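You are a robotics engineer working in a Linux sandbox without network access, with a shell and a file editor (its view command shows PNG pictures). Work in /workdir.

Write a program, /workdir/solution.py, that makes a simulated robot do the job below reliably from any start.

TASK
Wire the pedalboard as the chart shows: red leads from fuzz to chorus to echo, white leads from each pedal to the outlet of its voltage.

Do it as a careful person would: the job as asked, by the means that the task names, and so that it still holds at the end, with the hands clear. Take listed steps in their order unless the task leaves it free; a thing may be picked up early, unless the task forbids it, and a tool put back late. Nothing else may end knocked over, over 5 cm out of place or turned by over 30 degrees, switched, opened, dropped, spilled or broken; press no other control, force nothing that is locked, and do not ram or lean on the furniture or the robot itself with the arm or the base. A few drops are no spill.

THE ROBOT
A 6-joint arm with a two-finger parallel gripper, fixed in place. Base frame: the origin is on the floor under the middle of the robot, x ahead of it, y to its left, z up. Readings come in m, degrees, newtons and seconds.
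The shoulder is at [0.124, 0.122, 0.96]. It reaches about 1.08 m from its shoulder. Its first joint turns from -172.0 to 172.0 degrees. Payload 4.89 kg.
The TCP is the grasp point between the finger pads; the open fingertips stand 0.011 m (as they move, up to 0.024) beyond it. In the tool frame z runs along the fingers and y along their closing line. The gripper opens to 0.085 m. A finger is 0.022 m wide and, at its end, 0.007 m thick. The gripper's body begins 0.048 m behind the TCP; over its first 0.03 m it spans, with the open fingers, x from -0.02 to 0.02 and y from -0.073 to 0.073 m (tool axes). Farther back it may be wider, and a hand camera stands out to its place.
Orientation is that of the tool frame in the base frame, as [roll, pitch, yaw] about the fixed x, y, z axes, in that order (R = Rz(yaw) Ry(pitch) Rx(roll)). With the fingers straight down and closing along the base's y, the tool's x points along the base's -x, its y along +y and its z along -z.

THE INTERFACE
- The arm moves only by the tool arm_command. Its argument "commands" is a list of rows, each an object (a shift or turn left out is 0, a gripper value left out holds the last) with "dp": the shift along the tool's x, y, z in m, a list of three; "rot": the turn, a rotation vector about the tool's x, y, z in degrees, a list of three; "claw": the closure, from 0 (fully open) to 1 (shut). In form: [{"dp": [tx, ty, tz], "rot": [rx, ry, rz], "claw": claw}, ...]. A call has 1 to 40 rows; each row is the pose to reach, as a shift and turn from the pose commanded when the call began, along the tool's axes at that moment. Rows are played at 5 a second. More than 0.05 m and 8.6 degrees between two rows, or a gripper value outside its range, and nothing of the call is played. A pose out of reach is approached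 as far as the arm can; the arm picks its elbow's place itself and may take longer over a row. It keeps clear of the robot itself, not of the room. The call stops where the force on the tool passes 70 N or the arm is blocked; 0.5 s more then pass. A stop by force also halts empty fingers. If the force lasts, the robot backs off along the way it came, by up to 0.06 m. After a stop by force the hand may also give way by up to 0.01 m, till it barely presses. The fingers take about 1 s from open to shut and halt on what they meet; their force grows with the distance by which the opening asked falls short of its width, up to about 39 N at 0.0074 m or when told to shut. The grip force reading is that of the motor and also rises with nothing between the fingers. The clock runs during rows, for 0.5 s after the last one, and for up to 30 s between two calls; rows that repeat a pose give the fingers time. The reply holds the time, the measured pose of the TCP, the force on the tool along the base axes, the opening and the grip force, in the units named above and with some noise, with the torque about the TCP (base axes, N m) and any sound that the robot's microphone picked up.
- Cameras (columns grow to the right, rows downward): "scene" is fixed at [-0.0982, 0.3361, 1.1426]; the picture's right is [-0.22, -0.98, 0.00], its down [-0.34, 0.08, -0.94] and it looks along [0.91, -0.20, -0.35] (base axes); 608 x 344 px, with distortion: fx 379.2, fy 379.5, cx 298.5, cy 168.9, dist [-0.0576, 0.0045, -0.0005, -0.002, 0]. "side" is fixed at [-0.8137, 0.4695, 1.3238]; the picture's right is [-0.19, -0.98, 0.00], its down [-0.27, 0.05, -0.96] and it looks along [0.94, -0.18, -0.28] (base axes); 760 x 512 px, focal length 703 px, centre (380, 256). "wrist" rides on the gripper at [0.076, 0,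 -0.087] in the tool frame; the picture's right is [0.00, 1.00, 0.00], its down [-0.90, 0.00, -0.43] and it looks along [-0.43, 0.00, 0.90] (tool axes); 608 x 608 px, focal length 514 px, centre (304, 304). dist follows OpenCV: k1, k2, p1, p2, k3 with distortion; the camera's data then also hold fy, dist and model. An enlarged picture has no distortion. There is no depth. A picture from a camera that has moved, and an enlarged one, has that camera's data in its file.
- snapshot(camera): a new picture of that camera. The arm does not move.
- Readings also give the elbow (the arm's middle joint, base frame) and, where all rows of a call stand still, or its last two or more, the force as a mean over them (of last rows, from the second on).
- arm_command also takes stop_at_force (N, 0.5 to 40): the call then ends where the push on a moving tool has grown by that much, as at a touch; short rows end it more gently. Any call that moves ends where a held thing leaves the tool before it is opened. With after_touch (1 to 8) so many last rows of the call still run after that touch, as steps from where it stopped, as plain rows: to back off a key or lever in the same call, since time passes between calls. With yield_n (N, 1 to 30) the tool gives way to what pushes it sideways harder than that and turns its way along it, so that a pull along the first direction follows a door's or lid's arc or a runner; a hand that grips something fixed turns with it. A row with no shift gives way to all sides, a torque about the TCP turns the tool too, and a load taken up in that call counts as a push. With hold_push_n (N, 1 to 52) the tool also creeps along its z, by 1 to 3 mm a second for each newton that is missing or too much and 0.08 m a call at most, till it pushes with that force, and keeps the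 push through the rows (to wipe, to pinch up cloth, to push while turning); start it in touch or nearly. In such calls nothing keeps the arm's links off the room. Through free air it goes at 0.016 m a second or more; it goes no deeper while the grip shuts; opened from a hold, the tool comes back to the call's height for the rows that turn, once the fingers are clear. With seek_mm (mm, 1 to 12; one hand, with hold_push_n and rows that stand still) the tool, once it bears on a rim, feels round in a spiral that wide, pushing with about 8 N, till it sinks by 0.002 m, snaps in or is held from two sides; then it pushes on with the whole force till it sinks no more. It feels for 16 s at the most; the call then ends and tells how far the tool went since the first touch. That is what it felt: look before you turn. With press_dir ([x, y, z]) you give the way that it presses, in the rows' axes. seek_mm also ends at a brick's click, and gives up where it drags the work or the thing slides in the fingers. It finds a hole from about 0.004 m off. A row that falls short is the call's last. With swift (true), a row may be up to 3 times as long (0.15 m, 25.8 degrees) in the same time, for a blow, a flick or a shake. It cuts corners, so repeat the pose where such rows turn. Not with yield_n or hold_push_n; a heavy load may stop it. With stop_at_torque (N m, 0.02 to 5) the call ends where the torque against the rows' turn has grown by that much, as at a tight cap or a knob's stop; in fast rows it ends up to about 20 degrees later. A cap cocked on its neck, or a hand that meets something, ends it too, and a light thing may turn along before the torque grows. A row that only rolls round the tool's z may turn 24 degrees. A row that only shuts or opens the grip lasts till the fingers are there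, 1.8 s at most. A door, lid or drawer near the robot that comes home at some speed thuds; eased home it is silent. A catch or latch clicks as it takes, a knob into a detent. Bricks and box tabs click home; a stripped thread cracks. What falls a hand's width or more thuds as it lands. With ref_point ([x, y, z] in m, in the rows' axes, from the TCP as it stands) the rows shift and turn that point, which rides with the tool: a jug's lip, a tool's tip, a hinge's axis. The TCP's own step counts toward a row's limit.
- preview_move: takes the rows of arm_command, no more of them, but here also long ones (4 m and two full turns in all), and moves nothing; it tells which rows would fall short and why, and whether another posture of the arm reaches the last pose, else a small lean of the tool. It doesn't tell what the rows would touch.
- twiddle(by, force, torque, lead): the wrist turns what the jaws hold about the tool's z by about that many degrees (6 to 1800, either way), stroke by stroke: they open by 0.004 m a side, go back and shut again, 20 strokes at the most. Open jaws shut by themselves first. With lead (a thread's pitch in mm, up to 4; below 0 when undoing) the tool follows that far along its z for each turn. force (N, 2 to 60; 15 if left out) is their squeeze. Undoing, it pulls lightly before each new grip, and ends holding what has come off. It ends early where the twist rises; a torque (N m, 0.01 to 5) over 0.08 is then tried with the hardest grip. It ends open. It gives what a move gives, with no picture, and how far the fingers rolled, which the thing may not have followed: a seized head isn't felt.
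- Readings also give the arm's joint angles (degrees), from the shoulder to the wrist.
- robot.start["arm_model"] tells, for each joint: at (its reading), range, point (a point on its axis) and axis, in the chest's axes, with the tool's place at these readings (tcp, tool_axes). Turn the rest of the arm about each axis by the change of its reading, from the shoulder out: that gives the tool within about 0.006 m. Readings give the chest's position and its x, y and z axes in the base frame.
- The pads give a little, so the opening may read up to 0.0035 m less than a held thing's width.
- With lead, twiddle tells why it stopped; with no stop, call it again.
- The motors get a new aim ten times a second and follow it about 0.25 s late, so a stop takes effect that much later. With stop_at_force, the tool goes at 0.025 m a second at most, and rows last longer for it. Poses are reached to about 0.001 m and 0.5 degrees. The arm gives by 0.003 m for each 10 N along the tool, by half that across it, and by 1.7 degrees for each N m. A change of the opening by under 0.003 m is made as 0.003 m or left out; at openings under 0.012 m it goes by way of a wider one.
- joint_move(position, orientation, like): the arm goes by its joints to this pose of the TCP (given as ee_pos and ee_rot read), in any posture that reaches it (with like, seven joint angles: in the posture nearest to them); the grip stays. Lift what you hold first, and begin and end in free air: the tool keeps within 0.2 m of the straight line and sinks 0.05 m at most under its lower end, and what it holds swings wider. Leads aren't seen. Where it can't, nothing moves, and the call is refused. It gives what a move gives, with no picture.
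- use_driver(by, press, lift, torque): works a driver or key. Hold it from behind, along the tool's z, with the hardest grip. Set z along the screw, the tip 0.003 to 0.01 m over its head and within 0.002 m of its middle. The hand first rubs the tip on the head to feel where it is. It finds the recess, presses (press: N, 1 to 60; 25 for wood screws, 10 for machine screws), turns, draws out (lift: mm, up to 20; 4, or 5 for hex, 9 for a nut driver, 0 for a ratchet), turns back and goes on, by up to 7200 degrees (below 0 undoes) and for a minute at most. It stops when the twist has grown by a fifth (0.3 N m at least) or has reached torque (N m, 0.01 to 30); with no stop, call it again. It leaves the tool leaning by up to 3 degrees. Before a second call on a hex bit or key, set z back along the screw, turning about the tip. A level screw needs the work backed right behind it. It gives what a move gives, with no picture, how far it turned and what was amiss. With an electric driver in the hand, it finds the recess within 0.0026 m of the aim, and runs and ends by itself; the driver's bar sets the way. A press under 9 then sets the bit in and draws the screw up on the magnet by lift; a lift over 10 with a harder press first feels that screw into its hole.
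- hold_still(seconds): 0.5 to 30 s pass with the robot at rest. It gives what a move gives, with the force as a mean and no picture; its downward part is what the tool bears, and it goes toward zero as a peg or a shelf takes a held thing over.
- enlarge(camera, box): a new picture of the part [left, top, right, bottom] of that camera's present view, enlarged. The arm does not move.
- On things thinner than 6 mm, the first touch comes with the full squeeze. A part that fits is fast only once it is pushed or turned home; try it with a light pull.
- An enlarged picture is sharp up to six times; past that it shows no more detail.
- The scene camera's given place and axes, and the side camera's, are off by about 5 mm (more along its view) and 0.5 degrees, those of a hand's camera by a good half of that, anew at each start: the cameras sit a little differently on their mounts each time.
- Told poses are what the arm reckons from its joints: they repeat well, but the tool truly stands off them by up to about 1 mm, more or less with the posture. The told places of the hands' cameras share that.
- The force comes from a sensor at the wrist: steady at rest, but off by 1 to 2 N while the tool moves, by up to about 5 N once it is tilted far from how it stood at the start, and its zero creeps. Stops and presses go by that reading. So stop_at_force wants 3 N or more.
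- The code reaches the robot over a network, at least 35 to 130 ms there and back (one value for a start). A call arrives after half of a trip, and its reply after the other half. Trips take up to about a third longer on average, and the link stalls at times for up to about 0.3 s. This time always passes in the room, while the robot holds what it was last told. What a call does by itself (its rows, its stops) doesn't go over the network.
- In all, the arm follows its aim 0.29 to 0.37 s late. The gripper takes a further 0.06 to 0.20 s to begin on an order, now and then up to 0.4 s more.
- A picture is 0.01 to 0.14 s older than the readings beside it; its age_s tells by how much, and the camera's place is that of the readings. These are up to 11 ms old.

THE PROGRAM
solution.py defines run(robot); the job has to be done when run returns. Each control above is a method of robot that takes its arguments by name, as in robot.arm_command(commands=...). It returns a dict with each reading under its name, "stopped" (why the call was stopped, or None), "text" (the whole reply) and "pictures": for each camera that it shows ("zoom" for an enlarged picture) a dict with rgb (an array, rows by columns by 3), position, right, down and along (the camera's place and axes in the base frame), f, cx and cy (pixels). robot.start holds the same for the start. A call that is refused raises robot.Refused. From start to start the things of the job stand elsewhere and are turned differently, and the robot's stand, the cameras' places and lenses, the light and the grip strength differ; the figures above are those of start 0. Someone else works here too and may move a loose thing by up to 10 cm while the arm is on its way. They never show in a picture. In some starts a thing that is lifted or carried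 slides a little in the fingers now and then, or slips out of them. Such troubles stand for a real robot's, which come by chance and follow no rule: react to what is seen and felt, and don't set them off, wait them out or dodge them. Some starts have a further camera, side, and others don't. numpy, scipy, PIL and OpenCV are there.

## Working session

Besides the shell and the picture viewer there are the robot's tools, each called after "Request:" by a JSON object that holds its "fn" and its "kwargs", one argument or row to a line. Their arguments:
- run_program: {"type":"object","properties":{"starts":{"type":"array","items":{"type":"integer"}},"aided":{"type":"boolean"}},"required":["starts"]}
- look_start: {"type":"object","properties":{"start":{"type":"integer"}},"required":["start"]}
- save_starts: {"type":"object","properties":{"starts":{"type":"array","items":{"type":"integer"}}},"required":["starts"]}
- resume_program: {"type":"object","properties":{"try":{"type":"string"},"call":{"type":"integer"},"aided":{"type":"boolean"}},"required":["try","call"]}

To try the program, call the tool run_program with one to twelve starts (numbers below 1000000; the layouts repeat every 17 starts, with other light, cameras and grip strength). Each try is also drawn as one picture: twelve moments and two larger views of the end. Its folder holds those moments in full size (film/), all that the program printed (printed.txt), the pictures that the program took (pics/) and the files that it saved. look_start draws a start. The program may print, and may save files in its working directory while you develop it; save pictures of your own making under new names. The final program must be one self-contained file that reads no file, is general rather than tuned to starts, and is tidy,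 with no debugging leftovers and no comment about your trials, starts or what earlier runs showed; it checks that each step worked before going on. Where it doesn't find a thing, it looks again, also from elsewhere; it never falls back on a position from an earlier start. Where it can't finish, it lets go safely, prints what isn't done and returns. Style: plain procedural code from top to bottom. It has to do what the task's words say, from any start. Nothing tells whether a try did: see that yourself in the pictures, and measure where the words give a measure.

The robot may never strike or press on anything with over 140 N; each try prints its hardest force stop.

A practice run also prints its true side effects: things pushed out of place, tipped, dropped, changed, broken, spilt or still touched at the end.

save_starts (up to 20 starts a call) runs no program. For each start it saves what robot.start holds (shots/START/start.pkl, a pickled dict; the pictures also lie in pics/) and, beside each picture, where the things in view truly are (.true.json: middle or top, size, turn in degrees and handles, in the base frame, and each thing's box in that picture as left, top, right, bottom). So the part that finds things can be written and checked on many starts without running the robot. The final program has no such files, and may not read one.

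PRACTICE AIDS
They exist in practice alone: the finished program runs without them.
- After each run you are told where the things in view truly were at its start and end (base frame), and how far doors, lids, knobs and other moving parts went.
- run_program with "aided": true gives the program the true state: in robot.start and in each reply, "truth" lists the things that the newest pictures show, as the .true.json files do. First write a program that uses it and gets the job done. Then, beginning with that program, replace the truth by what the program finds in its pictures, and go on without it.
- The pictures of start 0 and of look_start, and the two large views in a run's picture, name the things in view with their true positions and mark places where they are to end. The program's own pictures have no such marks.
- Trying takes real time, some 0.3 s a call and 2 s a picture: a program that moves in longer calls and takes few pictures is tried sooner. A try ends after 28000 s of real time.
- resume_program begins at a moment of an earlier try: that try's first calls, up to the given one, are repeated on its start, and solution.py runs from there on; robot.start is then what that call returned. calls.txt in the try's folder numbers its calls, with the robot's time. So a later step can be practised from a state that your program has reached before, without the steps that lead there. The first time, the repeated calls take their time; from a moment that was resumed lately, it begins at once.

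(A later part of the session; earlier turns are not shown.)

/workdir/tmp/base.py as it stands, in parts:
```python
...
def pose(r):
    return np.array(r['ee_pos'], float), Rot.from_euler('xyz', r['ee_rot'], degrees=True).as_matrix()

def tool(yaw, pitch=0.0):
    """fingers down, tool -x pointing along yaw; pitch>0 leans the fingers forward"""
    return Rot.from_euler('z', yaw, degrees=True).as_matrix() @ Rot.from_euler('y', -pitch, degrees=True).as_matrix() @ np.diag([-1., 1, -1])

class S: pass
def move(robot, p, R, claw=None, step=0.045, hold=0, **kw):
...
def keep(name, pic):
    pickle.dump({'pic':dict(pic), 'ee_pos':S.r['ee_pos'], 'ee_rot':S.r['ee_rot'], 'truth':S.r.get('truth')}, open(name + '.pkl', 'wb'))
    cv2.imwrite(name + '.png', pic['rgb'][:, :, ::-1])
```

```bash
cd /workdir/runs/004_start2; ls . pics film; cut -c1-400 printed.txt; cat calls.txt | cut -c1-200; python3 -c "
import cv2,numpy as np
a=[cv2.imread(n+'.png') for n in ('face0','face1','face2','face3','over','chart')]
cv2.imwrite('../../tmp/a.png',np.vstack([np.hstack(a[:3]),np.hstack(a[3:])]))
a=[cv2.resize(cv2.imread(n+'.png'),(608,608)) for n in ('zoom','plug','plug2')]
cv2.imwrite('../../tmp/b.png',np.hstack(a))
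"
```

```text
.:
calls.txt
chart.pkl
chart.png
face0.pkl
face0.png
face1.pkl
face1.png
face2.pkl
face2.png
face3.pkl
face3.png
film
film.png
over.pkl
over.png
pics
plug.pkl
plug.png
plug2.pkl
plug2.png
printed.txt
solution.py
zoom.pkl
zoom.png

film:
00_0s.png
01_0s.png
02_6s.png
03_6s.png
04_6s.png
05_6s.png
06_12s.png
07_12s.png
08_12s.png
09_12s.png
10_17s.png
11_17s.png

pics:
000_scene.json
000_scene.png
000_side.json
000_side.png
000_wrist.json
000_wrist.png
002_wrist.json
002_wrist.png
004_wrist.json
004_wrist.png
007_wrist.json
007_wrist.png
009_wrist.json
009_wrist.png
011_wrist.json
011_wrist.png
012_zoom.json
012_zoom.png
015_wrist.json
015_wrist.png
017_wrist.json
017_wrist.png
019_wrist.json
019_wrist.png
dict_keys(['stopped', 'text', 'time_s', 'ee_pos', 'ee_rot', 'force', 'moment', 'grip_width', 'grip_force', 'joint angles', 'elbow', 'chest position', 'chest axes', 'truth', 'pictures', 'arm_model'])
move [0.4902 0.0445 1.2   ] [0.4906, 0.0451, 1.2] [179.9, 0.1, -137.2] [-0.3, 0.1, -0.3] 0.0852 None [-12.1, -10.2, 0.0, 90.8, 80.6, 89.9, -54.9] [] 1.05 2.0
time_s: 2.0
ee_pos: [0.4906, 0.0451, 1.2]
ee_rot: [179.9, 0.1, -137.2]
force: [-0.3, 0.1, -0.3]
moment: [-0.02, -0.03, 0.02]
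grip_width: 0.0852
grip_force: 0.1
joint angles: [-12.1, -10.2, 0.0, 90.8, 80.6, 89.9, -54.9]
elbow: [-0.0121, 0.0229, 1.3781]
joints allow a turn about the tool's z of: [230.0, -120.0]
chest position: [0.0001, -0.0, 0.9601]
chest axes: [[1.0, 0.0, 0.0], [0.0, 1.0, 0.0], [0.0, 0.0, 1.0]]
time_s: 2.0
ee_pos: [0.4906, 0.0451, 1.2]
ee_rot: [179.9, 0.1, -137.2]
force: [-0.3, 0.1, -0.3]
moment: [-0.02, -0.03, 0.02]
grip_width: 0.0852
grip_force: 0.1
joint angles: [-12.1, -10.2, 0.0, 90.8, 80.6, 89.9, -54.9]
elbow: [-0.0121, 0.0229, 1.3781]
joints allow a turn about the tool's z of: [230.0, -120.0]
chest position: [0.0001, -0.0, 0.9601]
chest axes: [[1.0, 0.0, 0.0], [0.0, 1.0, 0.0], [0.0, 0.0, 1.0]]
move [0.4196 0.2522 0.82  ] [0.419, 0.2502, 0.8204] [-179.8, 29.8, -136.8] [-0.9, 2.0, -1.0] 0.0852 None [7.1, 15.1, 0.0, 151.9, 192.0, 73.2, -32.3] [] 1.79 4.9
move [0.5103 0.1549 0.82  ] [0.5093, 0.1552, 0.8189] [179.9, 29.9, -136.8] [-0.8, 1.9, -0.7] 0.0852 None [-10.0, 16.7, 0.0, 144.4, 180.0, 66.4, -49.3] [] 0.91 6.3
move [0.6017 0.0569 0.82  ] [0.6013, 0.0566, 0.8201] [179.6, 30.3, -137.4] [-0.9, 1.8, -1.3] 0.0852 None [-20.6, 22.0, 0.0, 131.2, 167.5, 63.0, -59.9] [] 1.17 7.8
move [ 0.6924 -0.0404  0.82  ] [0.6932, -0.0401, 0.8208] [-179.7, 30.0, -137.0] [-1.0, 1.8, -1.1] 0.0852 None [-26.6, 30.1, 0.0, 114.0, 155.7, 62.1, -66.7] [] 0.65 9.5
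2.00 times; it has an f, cx and cy of its own {'position': array([ 0.612 , -0.1147,  0.8581]), 'right': array([-0.6812,  0.732 , -0.0066]), 'down': array([0.4105, 0.3894, 0.8245]), 'along': array([ 0.6062,  0.5589, -0.5658]), 'f': 1028.2, 'cx': 304.0, 'cy': 304.0, 'age_s': 0.023} (608, 608, 3)
move [0.556  0.1059 0.98  ] [0.5555, 0.1051, 0.9797] [-179.8, 39.8, -137.0] [-0.9, 2.5, -1.7] 0.0852 None [-20.5, -4.8, 0.0, 135.0, 150.8, 55.1, -56.9] [] 1.44 11.7
move [0.356 0.347 0.8  ] [0.3551, 0.3464, 0.8001] [-179.9, -0.1, -42.7] [-0.1, 0.0, -0.1] 0.034 None [32.5, 16.1, 0.0, 130.3, 146.5, 90.0, -104.9] [] 1.75 15.1
move [0.281 0.317 0.8  ] [0.2813, 0.3176, 0.8004] [-179.7, 0.0, -42.8] [0.2, 0.3, -0.2] 0.034 None [34.8, 8.6, 0.0, 141.0, 150.0, 89.9, -102.4] [] 0.6 16.4
dict_keys(['stopped', 'text', 'taken', 'truth', 'pictures']) taken [{'name': 'patch lead', 'centre': [0.497, 0.204, 0.743], 'corners': [[0.381, 0.321, 0.747], [0.613, 0.086, 0.747], [0.613, 0.086, 0.747], [0.381, 0.321, 0.747]], 'top_z': 0.747}, {'name': 'patch plug', 'centre': [0.356, 0.347, 0.746], 'size': [0.013, 0.013, 0.076], 'yaw': 47.0, 'tilt': 90, 'foot_top_z': [0.74, 0.753]}, {'name': 'pa
1 2.0 s arm_command
2 2.1 s snapshot
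3 4.9 s arm_command
4 4.9 s snapshot
5 6.3 s arm_command
6 6.4 s snapshot
7 7.8 s arm_command
8 7.9 s snapshot
9 9.5 s arm_command
10 9.5 s snapshot
11 9.7 s enlarge
12 11.7 s arm_command
13 11.7 s snapshot
14 15.1 s arm_command
15 15.2 s snapshot
16 16.4 s arm_command
17 16.5 s snapshot
```

View /workdir/tmp/a.png

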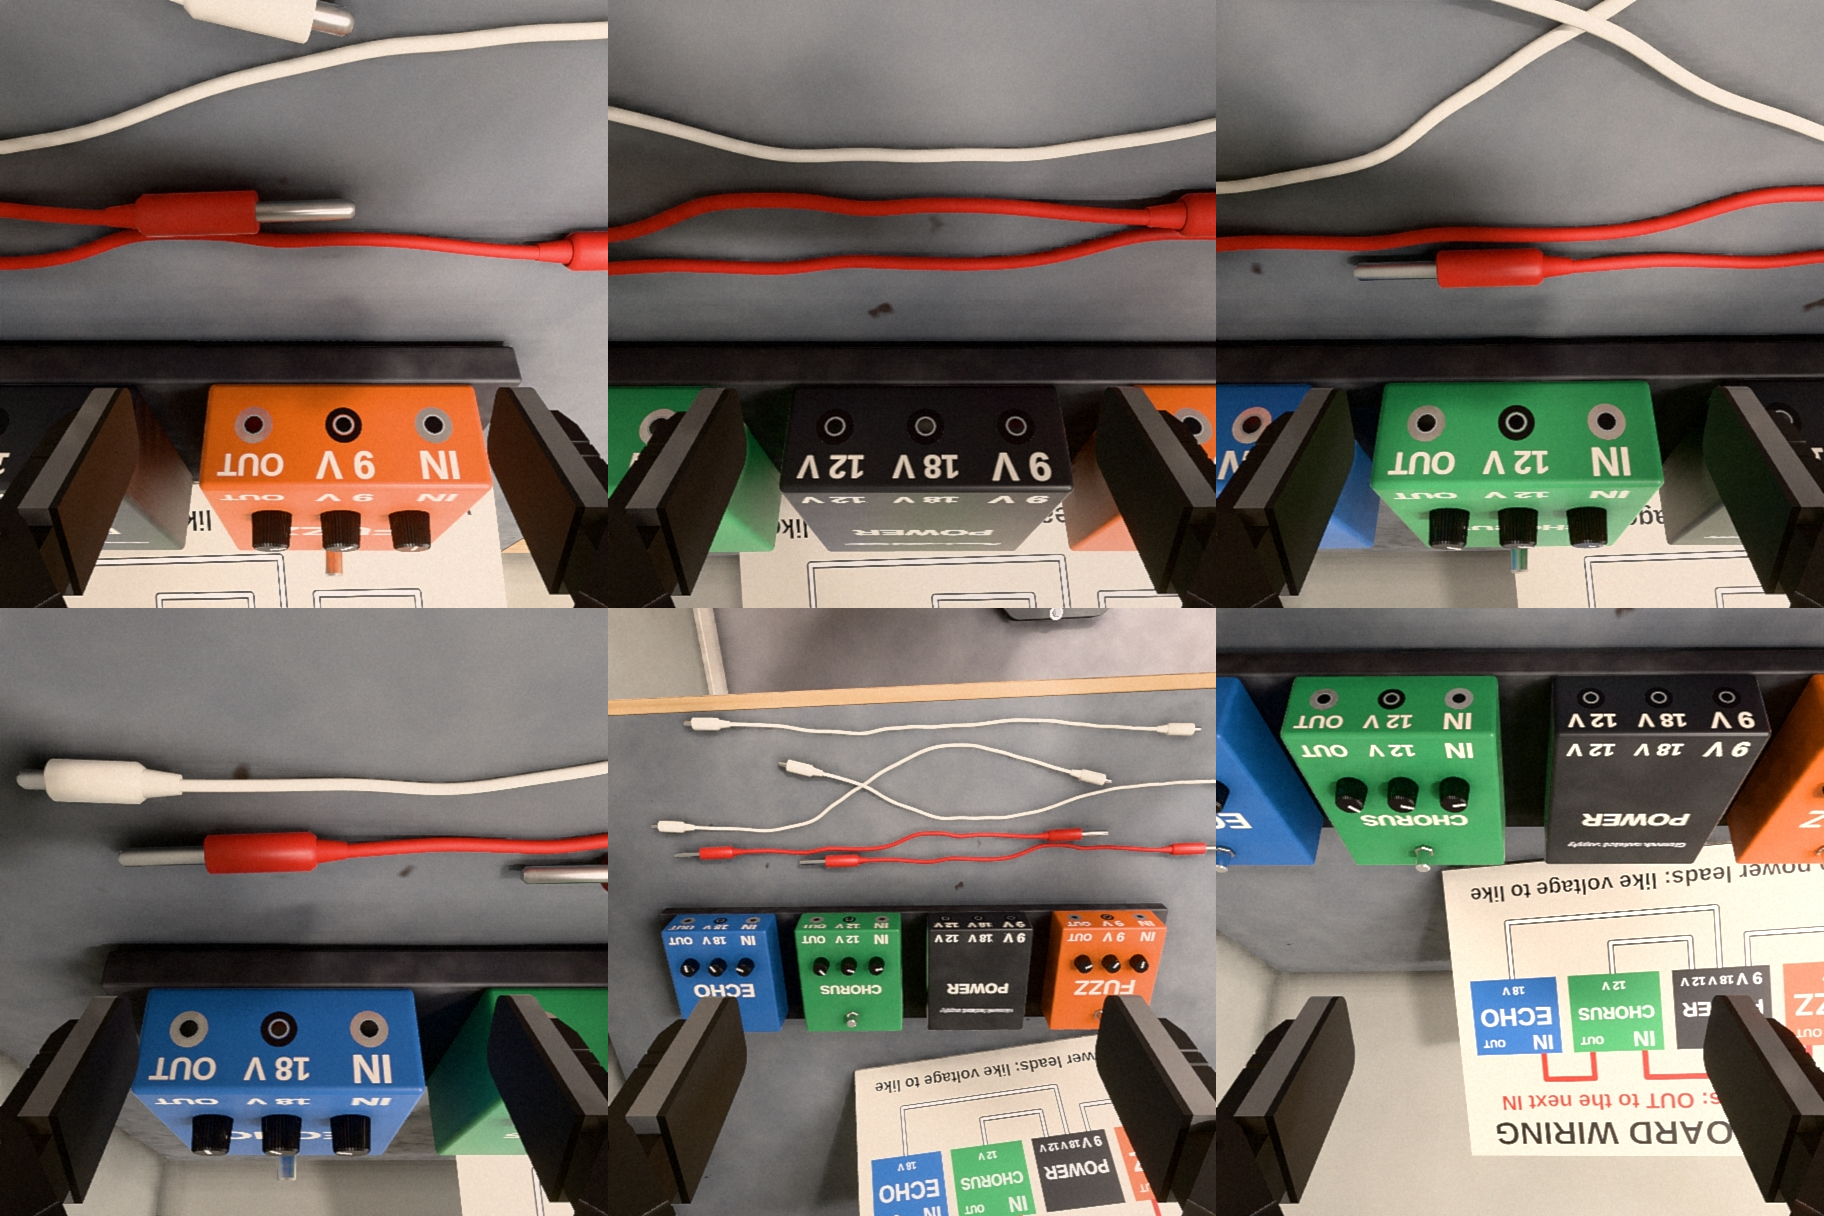

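View /workdir/tmp/b.png

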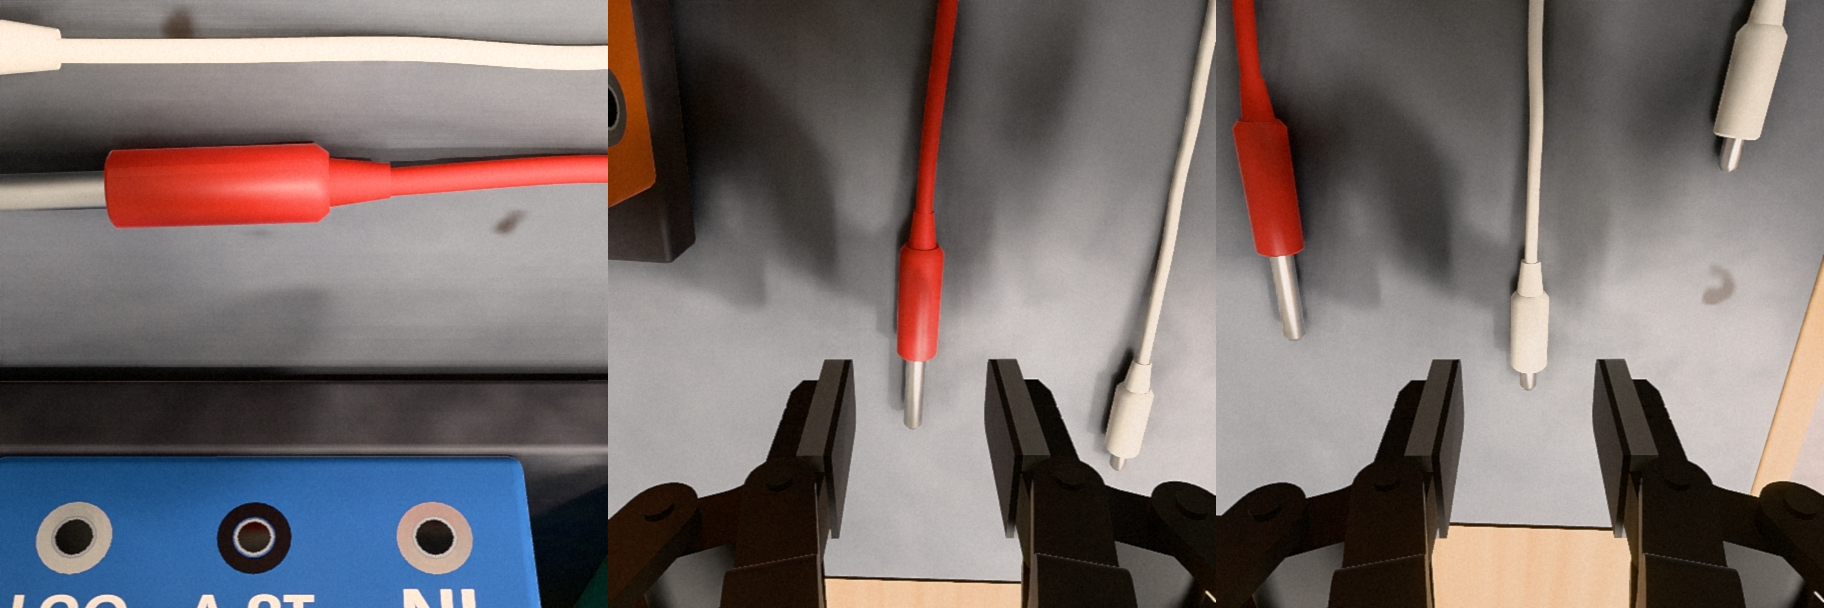

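```bash
cd /workdir; cat > tmp/geo.py <<'E'
import pickle,numpy as np,cv2
from scipy.spatial.transform import Rotation as Rot
def load(n): return pickle.load(open(n,'rb'))
def ray(p,x,y):
    d=p['along']+p['right']*(x-p['cx'])/p['f']+p['down']*(y-p['cy'])/p['f']; return d/np.linalg.norm(d)
def proj(p,X):
    d=np.asarray(X)-p['position']; z=d@p['along']; return np.stack([p['cx']+p['f']*(d@p['right'])/z,p['cy']+p['f']*(d@p['down'])/z],-1)
def tri(obs):
    A=np.zeros((3,3));b=np.zeros(3)
    for p,x,y in obs:
        d=ray(p,x,y);M=np.eye(3)-np.outer(d,d);A+=M;b+=M@p['position']
    X=np.linalg.solve(A,b);return X,[ (proj(p,X)-[x,y]).round(1) for p,x,y in obs]
def onz(p,x,y,z):
    d=ray(p,x,y);return p['position']+d*(z-p['position'][2])/d[2]
E
python3 - <<'E'
import sys;sys.path.insert(0,'tmp')
from geo import *
D={n:load(f'runs/004_start2/{n}.pkl') for n in ('face0','face1','face2','face3','over','chart','plug','plug2','zoom')}
P={n:d['pic'] for n,d in D.items()}
for n,d in D.items():
    R=Rot.from_euler('xyz',d['ee_rot'],degrees=True).as_matrix()
    p=d['pic'];print(n,(R.T@(p['position']-d['ee_pos'])).round(4),(R.T@p['along']).round(4),(R.T@p['right']).round(4))
c=np.array([0.673,0.215,0.74]);a=np.radians(43);B=np.array([[np.sin(a),-np.cos(a),0],[np.cos(a),np.sin(a),0],[0,0,1]])
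def show(n,o):
    X,e=tri(o);print(n,(B@(X-c)).round(4),e)
show('ch out',[(P['face2'],1426-1216,422),(P['chart'],1324-1216,698-608),(P['over'],817-608,919-608)])
show('ch v',[(P['face2'],1516-1216,422),(P['chart'],1391-1216,698-608)])
show('ch in',[(P['face2'],1606-1216,421),(P['chart'],1458-1216,698-608),(P['face1'],659-608,426)])
show('12',[(P['face1'],835-608,426),(P['chart'],1591-1216,697-608)])
show('18',[(P['face1'],926-608,426),(P['chart'],1658-1216,697-608)])
show('9',[(P['face1'],1016-608,426),(P['chart'],1726-1216,697-608)])
show('f out',[(P['face0'],254,425),(P['face1'],1192-608,426),(P['over'],1075-608,917-608)])
show('f v',[(P['face0'],343,425),(P['over'],1107-608,917-608)])
show('f in',[(P['face0'],433,425),(P['over'],1140-608,917-608)])
show('e out',[(P['face3'],188,1028-608),(P['over'],688-608,920-608)])
show('e v',[(P['face3'],279,1028-608),(P['over'],720-608,920-608)])
show('e in',[(P['face3'],369,1028-608),(P['over'],753-608,920-608),(P['face2'],1251-1216,423)])
# top view
def ortho(p,z,u0,u1,n0,n1,res):
    U,N=np.meshgrid(np.arange(u0,u1,res),np.arange(n1,n0,-res))
    X=c+U[...,None]*B[0]+N[...,None]*B[1]+np.array([0,0,z])
    q=proj(p,X).astype(np.float32)-0.5
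    return cv2.remap(p['rgb'][:,:,::-1],q[...,0],q[...,1],cv2.INTER_CUBIC)
for n,cc,yaw,z in (('plug',[0.356,0.347],137,0.7465),('plug2',[0.281,0.317],137,0.7455)):
    a=np.radians(yaw);d=np.array([np.cos(a),np.sin(a),0]);e=np.array([-d[1],d[0],0])
    U,N=np.meshgrid(np.arange(-0.06,0.06,0.0001),np.arange(0.015,-0.015,-0.0001))
    X=np.array([*cc,z])+U[...,None]*d+N[...,None]*e
    q=proj(P[n],X).astype(np.float32)-0.5
    im=cv2.remap(np.ascontiguousarray(P[n]['rgb'][:,:,::-1]),q[...,0],q[...,1],cv2.INTER_CUBIC)
    for k in range(0,1200,100): cv2.line(im,(k,0),(k,20),(0,255,255),1)
    cv2.imwrite(f'tmp/{n}.png',im)
cv2.imwrite('tmp/a.png',np.vstack([cv2.imread('tmp/plug.png'),cv2.imread('tmp/plug2.png')]))
E
```

```text
face0 [ 0.0767  0.0007 -0.0869] [-0.4307 -0.      0.9025] [2.e-03 1.e+00 9.e-04]
face1 [ 0.0767  0.0004 -0.0872] [-0.4309 -0.0017  0.9024] [0.002  1.0001 0.0027]
face2 [ 0.0767  0.0003 -0.0872] [-0.4304 -0.0022  0.9027] [0.0018 0.9999 0.0032]
face3 [ 0.0768  0.0004 -0.0874] [-4.311e-01  5.000e-04  9.023e-01] [2.300e-03 9.999e-01 6.000e-04]
over [ 0.0768  0.0007 -0.0869] [-4.293e-01 -5.000e-04  9.032e-01] [7.0000e-04 1.0001e+00 8.0000e-04]
chart [ 0.076   0.0007 -0.087 ] [-4.307e-01  9.000e-04  9.024e-01] [ 2.2e-03  1.0e+00 -1.0e-04]
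plug [ 0.0756  0.0003 -0.0867] [-4.299e-01  1.000e-04  9.029e-01] [1.400e-03 9.999e-01 6.000e-04]
plug2 [ 0.0754  0.0006 -0.0868] [-0.4286  0.0014  0.9035] [ 1.6e-03  1.0e+00 -6.0e-04]
zoom [ 0.0768  0.0004 -0.0874] [-4.312e-01  1.000e-04  9.023e-01] [0.0024 0.9999 0.001 ]
ch out [ 0.1039 -0.0759  0.0412] [array([0.7, 1. ]), array([-0.3, -2.1]), array([-0.3,  0.6])]
ch v [ 0.0688 -0.0738  0.0401] [array([-0.5,  0.2]), array([ 0.3, -0.2])]
ch in [ 0.0328 -0.0735  0.0399] [array([-0.7,  0.6]), array([1. , 0.1]), array([-0.8, -0.7])]
12 [-0.0377 -0.0746  0.0402] [array([-0.7, -0.3]), array([0.4, 0.3])]
18 [-0.0736 -0.0742  0.0398] [array([-1.3, -0.6]), array([0.9, 0.4])]
9 [-0.1095 -0.0746  0.0399] [array([-1.1, -0.4]), array([0.8, 0.2])]
f out [-0.1794 -0.0774  0.041 ] [array([-1.7, -1.3]), array([2.1, 0.2]), array([0. , 0.5])]
f v [-0.2147 -0.078   0.0414] [array([-1.2, -0.5]), array([0.5, 0.1])]
f in [-0.2505 -0.078   0.0413] [array([-0.4, -0.1]), array([ 0.2, -0. ])]
e out [ 0.2458 -0.0757  0.0409] [array([ 0.9, -0.4]), array([-0.4,  0. ])]
e v [ 0.2102 -0.0756  0.0409] [array([-0.2,  0.1]), array([ 0., -0.])]
e in [ 0.1742 -0.0751  0.0404] [array([0.4, 0. ]), array([-0.1,  0.1]), array([-0.3, -0.3])]
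```

View /workdir/tmp/a.png

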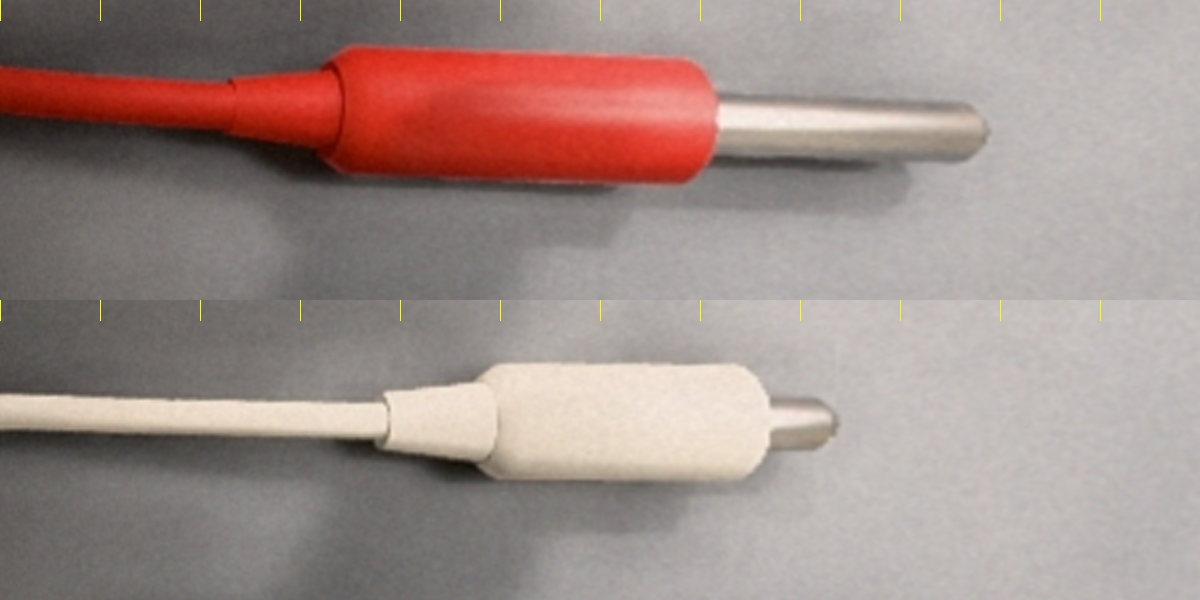

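```bash
cd /workdir; cat tmp/base.py > solution.py; cat >> solution.py <<'E'
def snap(robot, name, cam='wrist'):
    r = robot.snapshot(camera=cam); keep(name, r['pictures'][cam]); return r
def plugs(r):
    for t in r['truth']:
        if 'lead' not in t['name']: print('   ', t['name'], t['centre'], t['yaw'], t['tilt'])
def run(robot):
    S.r = robot.start
    c = np.array([0.673, 0.215, 0.74]); yaw = 42.7
    n = np.array([np.cos(np.radians(yaw)), np.sin(np.radians(yaw)), 0]); u = np.array([n[1], -n[0], 0]); z = np.array([0, 0, 1.])
    for k, (ctr, py, off, ju, front, dia) in enumerate((([0.356, 0.347], 137, -0.012, -0.177, 0.050, .013), ([0.281, 0.317], 137, -0.002, -0.213, 0.025, .0114))):
        d = np.array([np.cos(np.radians(py)), np.sin(np.radians(py)), 0])
        g = np.array([*ctr, 0.74 + dia / 2]) + off * d
        R = tool(py, 20)
        tcp = g - 0.014 * R[:, 2]
        move(robot, tcp + 0.06 * z, R, claw=1 - 0.022 / 0.085, hold=3)
        move(robot, tcp + 0.012 * z, R, hold=2)
        snap(robot, f'{k}a')
        move(robot, tcp - 0.01 * z, R, stop_at_force=4, step=0.002)
        print(S.r['text'])
        p, _ = pose(S.r)
        move(robot, p + 0.0015 * z, R, hold=1)
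        p, _ = pose(S.r)
        S.r = robot.arm_command(commands=[{'claw': 1.0}] * 3); print(S.r['text'])
        snap(robot, f'{k}b')
        gt = R.T @ (g - p); print('in hand', gt)
        move(robot, p + 0.06 * z, R, hold=2)
        plugs(snap(robot, f'{k}c'))
        R = tool(yaw, 20)
        J = c + ju * u - 0.076 * n + 0.040 * z
        tcp = J - (front + 0.012) * n - R @ gt
        move(robot, tcp + 0.02 * z - 0.01 * n, R, hold=2)
        move(robot, tcp, R, hold=3)
        plugs(snap(robot, f'{k}d')); snap(robot, f'{k}ds', 'scene')
        move(robot, tcp + 0.05 * n, R, stop_at_force=5, step=0.002)
        print(S.r['text'])
        plugs(snap(robot, f'{k}e'))
        S.r = robot.arm_command(commands=[{}] * 10, hold_push_n=20, seek_mm=4, press_dir=list(R.T @ n)); print(S.r['text'])
        print('along', (pose(S.r)[0] - tcp) @ n, (pose(S.r)[0] - tcp) @ u, (pose(S.r)[0] - tcp) @ z)
        plugs(snap(robot, f'{k}f'))
        S.r = robot.arm_command(commands=[{'claw': 1 - 0.024 / 0.085}] * 3); print(S.r['text'])
        p, _ = pose(S.r)
        move(robot, p + 0.06 * z, R, hold=2)
        plugs(snap(robot, f'{k}g'))
    move(robot, c - 0.25 * n + 0.46 * z, tool(yaw), claw=0, hold=2)
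    snap(robot, 'over')
E
```

```text
(no output)
```

Request:
{"fn": "run_program", "kwargs": {
  "starts": [2],
  "aided": true
}}

```text
start 2: the program ran to its end; ended at 63 s after 42 calls; force stops 0; side effects: none; picture: runs/005_start2/film.png
truly, at the start (base frame, m): patch lead middle [0.497, 0.204, 0.743]; patch plug middle [0.356, 0.347, 0.746], turned 47.0 degrees; patch plug middle [0.639, 0.061, 0.746], turned 46.0 degrees; patch lead middle [0.581, 0.094, 0.743]; patch plug middle [0.437, 0.234, 0.746], turned 48.0 degrees; patch plug middle [0.725, -0.047, 0.746], turned 47.0 degrees; power lead middle [0.453, 0.16, 0.743]; power plug middle [0.281, 0.317, 0.746], turned -133.0 degrees; power plug middle [0.582, -0.028, 0.746], turned 126.0 degrees; power lead middle [0.544, 0.044, 0.742]; power plug middle [0.385, 0.2, 0.746], turned -151.0 degrees; power plug middle [0.726, -0.092, 0.746], turned -141.0 degrees; power lead middle [0.453, 0.052, 0.742]; power plug middle [0.296, 0.228, 0.746], turned -138.0 degrees; power plug middle [0.611, -0.123, 0.746], turned -138.0 degrees; pedalboard middle [0.673, 0.215, 0.781], turned -47.0 degrees
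truly, at the end (base frame, m): patch lead middle [0.495, 0.15, 0.755]; patch plug middle [0.491, 0.287, 0.781], turned 113.0 degrees; patch plug middle [0.654, 0.051, 0.747], turned 61.0 degrees; patch lead middle [0.579, 0.092, 0.743]; patch plug middle [0.437, 0.234, 0.746], turned 47.0 degrees; patch plug middle [0.725, -0.047, 0.746], turned 48.0 degrees; power lead middle [0.459, 0.14, 0.752]; power plug middle [0.463, 0.31, 0.781], turned -19.0 degrees; power plug middle [0.586, -0.033, 0.746], turned 25.0 degrees; power lead middle [0.544, 0.044, 0.742]; power plug middle [0.384, 0.2, 0.746], turned -152.0 degrees; power plug middle [0.726, -0.093, 0.746], turned 41.0 degrees; power lead middle [0.453, 0.052, 0.742]; power plug middle [0.296, 0.228, 0.746], turned -138.0 degrees; power plug middle [0.611, -0.123, 0.746], turned -138.0 degrees
781] -47.0 0
time_s: 55.8
ee_pos: [0.4598, 0.3066, 0.8029]
ee_rot: [179.4, 14.9, -136.6]
force: [-0.9, -0.5, -1.5]
mean force: [-5.56, -6.29, 0.21]
moment: [-0.11, -0.07, -0.05]
grip_width: 0.0112
grip_force: 31.2
joint angles: [18.7, 19.5, 0.0, 132.8, 165.6, 83.2, -24.1]
elbow: [0.192, 0.052, 1.3611]
joints allow a turn about the tool's z of: [200.0, -150.0]
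the tool went since the first touch: [0.0081, 0.0064, 0.0012]
chest position: [0.0001, -0.0, 0.9601]
chest axes: [[1.0, 0.0, 0.0], [0.0, 1.0, 0.0], [0.0, 0.0, 1.0]]
heard: snap
stopped in row 10: it sank and bears again, or is held from two sides; the commanded pose is now the measured one
along 0.02370699389037094 0.001564364286660119 0.0013999999999999568
    patch plug [0.491, 0.287, 0.781] 112.0 90
    patch plug [0.654, 0.051, 0.747] 61.0 90
    patch plug [0.437, 0.234, 0.746] 47.0 90
    patch plug [0.725, -0.047, 0.746] 48.0 90
    power plug [0.463, 0.31, 0.781] 3.0 89
    power plug [0.586, -0.033, 0.746] 25.0 90
    power plug [0.384, 0.2, 0.746] -152.0 90
    power plug [0.726, -0.093, 0.746] 41.0 90
    power plug [0.296, 0.228, 0.746] -138.0 90
    power plug [0.611, -0.123, 0.746] -138.0 90
    pedalboard [0.673, 0.215, 0.781] -47.0 0
time_s: 57.7
ee_pos: [0.4598, 0.3065, 0.8029]
ee_rot: [179.4, 14.9, -136.5]
force: [-0.5, 0.7, -0.7]
mean force: [-0.56, 0.55, -0.76]
moment: [-0.1, -0.05, -0.01]
grip_width: 0.024
grip_force: 0.1
joint angles: [18.7, 19.5, 0.0, 132.8, 165.6, 83.2, -24.1]
elbow: [0.192, 0.052, 1.3611]
joints allow a turn about the tool's z of: [200.0, -150.0]
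chest position: [0.0001, -0.0, 0.9601]
chest axes: [[1.0, 0.0, 0.0], [0.0, 1.0, 0.0], [0.0, 0.0, 1.0]]
move [0.4598 0.3065 0.8629] [0.4599, 0.3063, 0.8623] [-180.0, 20.2, -137.3] [-0.1, 1.3, -1.1] 0.024 None [17.8, 10.5, 0.0, 134.2, 163.1, 81.6, -23.5] [] 1.13 59.2
    patch plug [0.491, 0.287, 0.781] 113.0 90
    patch plug [0.654, 0.051, 0.747] 61.0 90
    patch plug [0.437, 0.234, 0.746] 47.0 90
    patch plug [0.725, -0.047, 0.746] 48.0 90
    power plug [0.463, 0.31, 0.781] -19.0 90
    power plug [0.586, -0.033, 0.746] 25.0 90
    power plug [0.384, 0.2, 0.746] -152.0 90
    power plug [0.726, -0.093, 0.746] 41.0 90
    power plug [0.296, 0.228, 0.746] -138.0 90
    power plug [0.611, -0.123, 0.746] -138.0 90
    pedalboard [0.673, 0.215, 0.781] -47.0 0
move [0.4893 0.0455 1.2   ] [0.4895, 0.0461, 1.2006] [-179.8, 0.0, -137.2] [0.0, 0.3, 0.0] 0.0852 None [-11.9, -10.4, 0.0, 91.0, 80.7, 90.1, -54.6] [] 2.01 62.5
```

```bash
cd /workdir/runs/005_start2; grep -v -e '^chest' -e '^elbow' -e '^joint' -e 'pedalboard' printed.txt | awk '/^    (patch|power)/{c++; if (c%10==1||c%10==5) print; next}{print}' | cut -c1-200 | head -130; python3 -c "
import cv2,numpy as np
a=[cv2.resize(cv2.imread(n+'.png'),(456,456),interpolation=cv2.INTER_AREA) for n in ('0b','0d','0f','0g','1b','1d','1g','over')]
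cv2.imwrite('../../tmp/a.png',np.vstack([np.hstack(a[:4]),np.hstack(a[4:])]))
"
```

```text
move [0.3683 0.3356 0.8197] [0.3687, 0.3354, 0.82] [179.9, 20.0, -43.0] [-1.6, 0.4, 0.3] 0.0216 None [20.3, 14.0, 0.0, 127.9, 132.6, 72.3, -118.2] [] 2.91 5.0
move [0.3683 0.3356 0.7717] [0.3678, 0.3357, 0.7713] [179.9, 20.0, -43.0] [-1.8, 0.4, 0.5] 0.0216 None [20.3, 21.0, 0.0, 129.7, 141.4, 72.3, -118.1] [] 1.29 6.6
move [0.3683 0.3356 0.7497] [0.368, 0.336, 0.7663] [179.9, 20.0, -43.0] [-2.0, 0.1, 1.1] 0.0216 stopped in row 5: the force on the tool changed by as much as was asked; the commanded pose now lies on 
time_s: 8.2
ee_pos: [0.368, 0.336, 0.7663]
ee_rot: [179.9, 20.0, -43.0]
force: [-2.0, 0.1, 1.1]
moment: [-0.1, -0.24, 0.04]
grip_width: 0.0216
grip_force: 0.0
stopped in row 5: the force on the tool changed by as much as was asked; the commanded pose now lies on the row's line, as far along as the tool got
move [0.368  0.336  0.7678] [0.3679, 0.336, 0.7674] [179.9, 20.0, -43.0] [-1.6, 0.4, 0.7] 0.0216 None [20.4, 21.6, 0.0, 129.8, 142.1, 72.3, -118.1] [] 0.74 9.4
time_s: 11.2
ee_pos: [0.3678, 0.3359, 0.7674]
ee_rot: [-179.6, 20.1, -42.8]
force: [-2.0, 0.6, 0.9]
mean force: [-1.93, 0.6, 0.53]
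moment: [-0.11, -0.27, 0.03]
grip_width: 0.0124
grip_force: 31.0
in hand [3.19672800e-03 7.08897669e-05 2.10778016e-02]
move [0.3679 0.336  0.8274] [0.3684, 0.3361, 0.8275] [179.9, 20.0, -43.0] [-1.6, 0.2, -0.3] 0.0124 None [20.4, 13.0, 0.0, 127.5, 131.2, 72.3, -118.1] [] 2.11 12.9
    patch plug [0.356, 0.347, 0.807] 101.0 90
    power plug [0.281, 0.317, 0.746] -133.0 90
move [0.4412 0.2418 0.8209] [0.4408, 0.2413, 0.8215] [-179.9, 19.9, -137.5] [-0.4, 1.5, -1.1] 0.0128 None [8.9, 11.6, 0.0, 143.7, 172.1, 79.2, -31.9] [] 6.51 16.6
move [0.4485 0.2486 0.8009] [0.4479, 0.2495, 0.8007] [-179.9, 19.9, -137.5] [-0.3, 1.0, -0.8] 0.0128 None [10.1, 17.0, 0.0, 142.7, 176.7, 79.5, -30.9] [] 2.58 18.1
    patch plug [0.46, 0.261, 0.78] 46.0 90
    power plug [0.281, 0.317, 0.746] 38.0 90
move [0.4853 0.2825 0.8009] [0.4584, 0.258, 0.8011] [-179.8, 19.9, -137.5] [-0.7, 1.4, -1.2] 0.0124 stopped in row 9: the force on the tool changed by as much as was asked; the commanded pose now lies
time_s: 20.8
ee_pos: [0.4584, 0.258, 0.8011]
ee_rot: [-179.8, 19.9, -137.5]
force: [-0.7, 1.4, -1.2]
moment: [-0.16, -0.12, -0.05]
grip_width: 0.0124
grip_force: 30.8
stopped in row 9: the force on the tool changed by as much as was asked; the commanded pose now lies on the row's line, as far along as the tool got
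    patch plug [0.47, 0.269, 0.78] -156.0 90
    power plug [0.281, 0.317, 0.746] 38.0 90
time_s: 28.1
ee_pos: [0.4809, 0.278, 0.8023]
ee_rot: [-179.4, 15.1, -137.0]
force: [0.1, -0.3, -1.4]
mean force: [-4.62, -3.88, 0.26]
moment: [-0.14, 0.03, -0.03]
grip_width: 0.0124
grip_force: 30.8
the tool went since the first touch: [0.0156, 0.0141, 0.0013]
heard: snap
stopped in row 10: it sank and bears again, or is held from two sides; the commanded pose is now the measured one
along 0.04375205648333676 0.00035501815696318374 0.0013999999999999568
    patch plug [0.491, 0.287, 0.781] 92.0 90
    power plug [0.281, 0.317, 0.746] -133.0 90
time_s: 29.9
ee_pos: [0.4808, 0.278, 0.8023]
ee_rot: [-179.4, 15.2, -137.0]
force: [-0.2, 0.9, -0.8]
mean force: [-0.2, 0.77, -0.83]
moment: [-0.12, -0.02, -0.01]
grip_width: 0.0245
grip_force: 0.2
move [0.4808 0.278  0.8623] [0.4811, 0.2782, 0.862] [179.9, 19.9, -137.3] [-0.5, 1.2, -1.6] 0.0245 None [13.1, 10.5, 0.0, 133.7, 161.6, 80.2, -28.1] [] 1.14 31.5
    patch plug [0.491, 0.287, 0.781] 93.0 90
    power plug [0.281, 0.317, 0.746] -133.0 90
move [0.286  0.3124 0.8189] [0.2861, 0.3125, 0.8189] [-179.6, 20.0, -42.8] [-1.3, 0.5, 0.3] 0.0216 None [21.3, 4.9, 0.0, 140.3, 136.5, 71.9, -117.3] [] 2.27 35.5
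move [0.286  0.3124 0.7709] [0.286, 0.3117, 0.7713] [179.9, 19.9, -43.0] [-1.8, 0.5, 0.5] 0.0216 None [21.4, 13.8, 0.0, 142.1, 147.0, 72.2, -117.1] [] 1.17 37.1
move [0.286  0.3124 0.7489] [0.2861, 0.3119, 0.7664] [179.9, 19.9, -42.9] [-1.8, 0.2, 1.0] 0.0216 stopped in row 5: the force on the tool changed by as much as was asked; the commanded pose now lies o
time_s: 38.8
ee_pos: [0.2861, 0.3119, 0.7664]
ee_rot: [179.9, 19.9, -42.9]
force: [-1.8, 0.2, 1.0]
moment: [-0.07, -0.24, 0.05]
grip_width: 0.0216
grip_force: 0.0
stopped in row 5: the force on the tool changed by as much as was asked; the commanded pose now lies on the row's line, as far along as the tool got
move [0.2861 0.3119 0.7679] [0.286, 0.3117, 0.7672] [179.9, 19.9, -43.0] [-1.7, 0.2, 0.8] 0.0216 None [21.4, 14.7, 0.0, 142.2, 147.9, 72.2, -117.1] [] 0.89 40.0
time_s: 41.9
ee_pos: [0.2861, 0.3117, 0.7673]
ee_rot: [179.8, 20.2, -43.4]
force: [-1.7, 0.5, 0.5]
mean force: [-1.87, 0.63, 0.63]
moment: [-0.07, -0.22, 0.04]
grip_width: 0.0112
grip_force: 30.6
in hand [ 0.00239998 -0.00046618  0.0220063 ]
move [0.286  0.3117 0.8272] [0.2853, 0.3123, 0.8276] [-179.8, 20.0, -42.8] [-1.7, 0.7, 0.3] 0.0112 None [21.3, 3.4, 0.0, 139.8, 134.3, 72.0, -117.3] [] 2.56 43.6
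    patch plug [0.491, 0.287, 0.781] 95.0 90
    power plug [0.28, 0.317, 0.806] 168.0 90
move [0.434  0.2849 0.8215] [0.434, 0.2846, 0.8216] [-179.8, 19.9, -137.4] [-0.6, 1.1, -1.4] 0.0112 None [16.1, 13.8, 0.0, 140.9, 172.7, 81.5, -25.1] [] 8.06 47.3
move [0.4413 0.2917 0.8015] [0.4416, 0.2919, 0.8011] [179.9, 20.2, -137.4] [-0.4, 1.0, -0.9] 0.0112 None [16.5, 18.8, 0.0, 139.9, 176.9, 81.2, -24.7] [] 2.65 48.9
    patch plug [0.491, 0.287, 0.781] 100.0 90
    power plug [0.447, 0.297, 0.779] 33.0 90
move [0.4781 0.3256 0.8015] [0.4509, 0.2991, 0.8016] [-179.9, 20.1, -137.5] [1.2, -1.3, -0.4] 0.0112 stopped in row 9: the force on the tool changed by as much as was asked; the commanded pose now lie
time_s: 51.5
ee_pos: [0.4509, 0.2991, 0.8016]
ee_rot: [-179.9, 20.1, -137.5]
force: [1.2, -1.3, -0.4]
moment: [-0.2, -0.05, -0.1]
grip_width: 0.0112
grip_force: 30.9
stopped in row 9: the force on the tool changed by as much as was asked; the commanded pose now lies on the row's line, as far along as the tool got
    patch plug [0.491, 0.287, 0.781] 104.0 90
    power plug [0.456, 0.304, 0.78] -134.0 92
time_s: 55.8
ee_pos: [0.4598, 0.3066, 0.8029]
ee_rot: [179.4, 14.9, -136.6]
force: [-0.9, -0.5, -1.5]
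mean force: [-5.56, -6.29, 0.21]
moment: [-0.11, -0.07, -0.05]
grip_width: 0.0112
grip_force: 31.2
the tool went since the first touch: [0.0081, 0.0064, 0.0012]
heard: snap
stopped in row 10: it sank and bears again, or is held from two sides; the commanded pose is now the measured one
along 0.02370699389037094 0.001564364286660119 0.0013999999999999568
    patch plug [0.491, 0.287, 0.781] 112.0 90
    power plug [0.463, 0.31, 0.781] 3.0 89
time_s: 57.7
ee_pos: [0.4598, 0.3065, 0.8029]
ee_rot: [179.4, 14.9, -136.5]
force: [-0.5, 0.7, -0.7]
mean force: [-0.56, 0.55, -0.76]
moment: [-0.1, -0.05, -0.01]
grip_width: 0.024
grip_force: 0.1
move [0.4598 0.3065 0.8629] [0.4599, 0.3063, 0.8623] [-180.0, 20.2, -137.3] [-0.1, 1.3, -1.1] 0.024 None [17.8, 10.5, 0.0, 134.2, 163.1, 81.6, -23.5] [] 1.13 59.2
    patch plug [0.491, 0.287, 0.781] 113.0 90
    power plug [0.463, 0.31, 0.781] -19.0 90
move [0.4893 0.0455 1.2   ] [0.4895, 0.0461, 1.2006] [-179.8, 0.0, -137.2] [0.0, 0.3, 0.0] 0.0852 None [-11.9, -10.4, 0.0, 91.0, 80.7, 90.1, -54.6] [] 2.01 62.5
```

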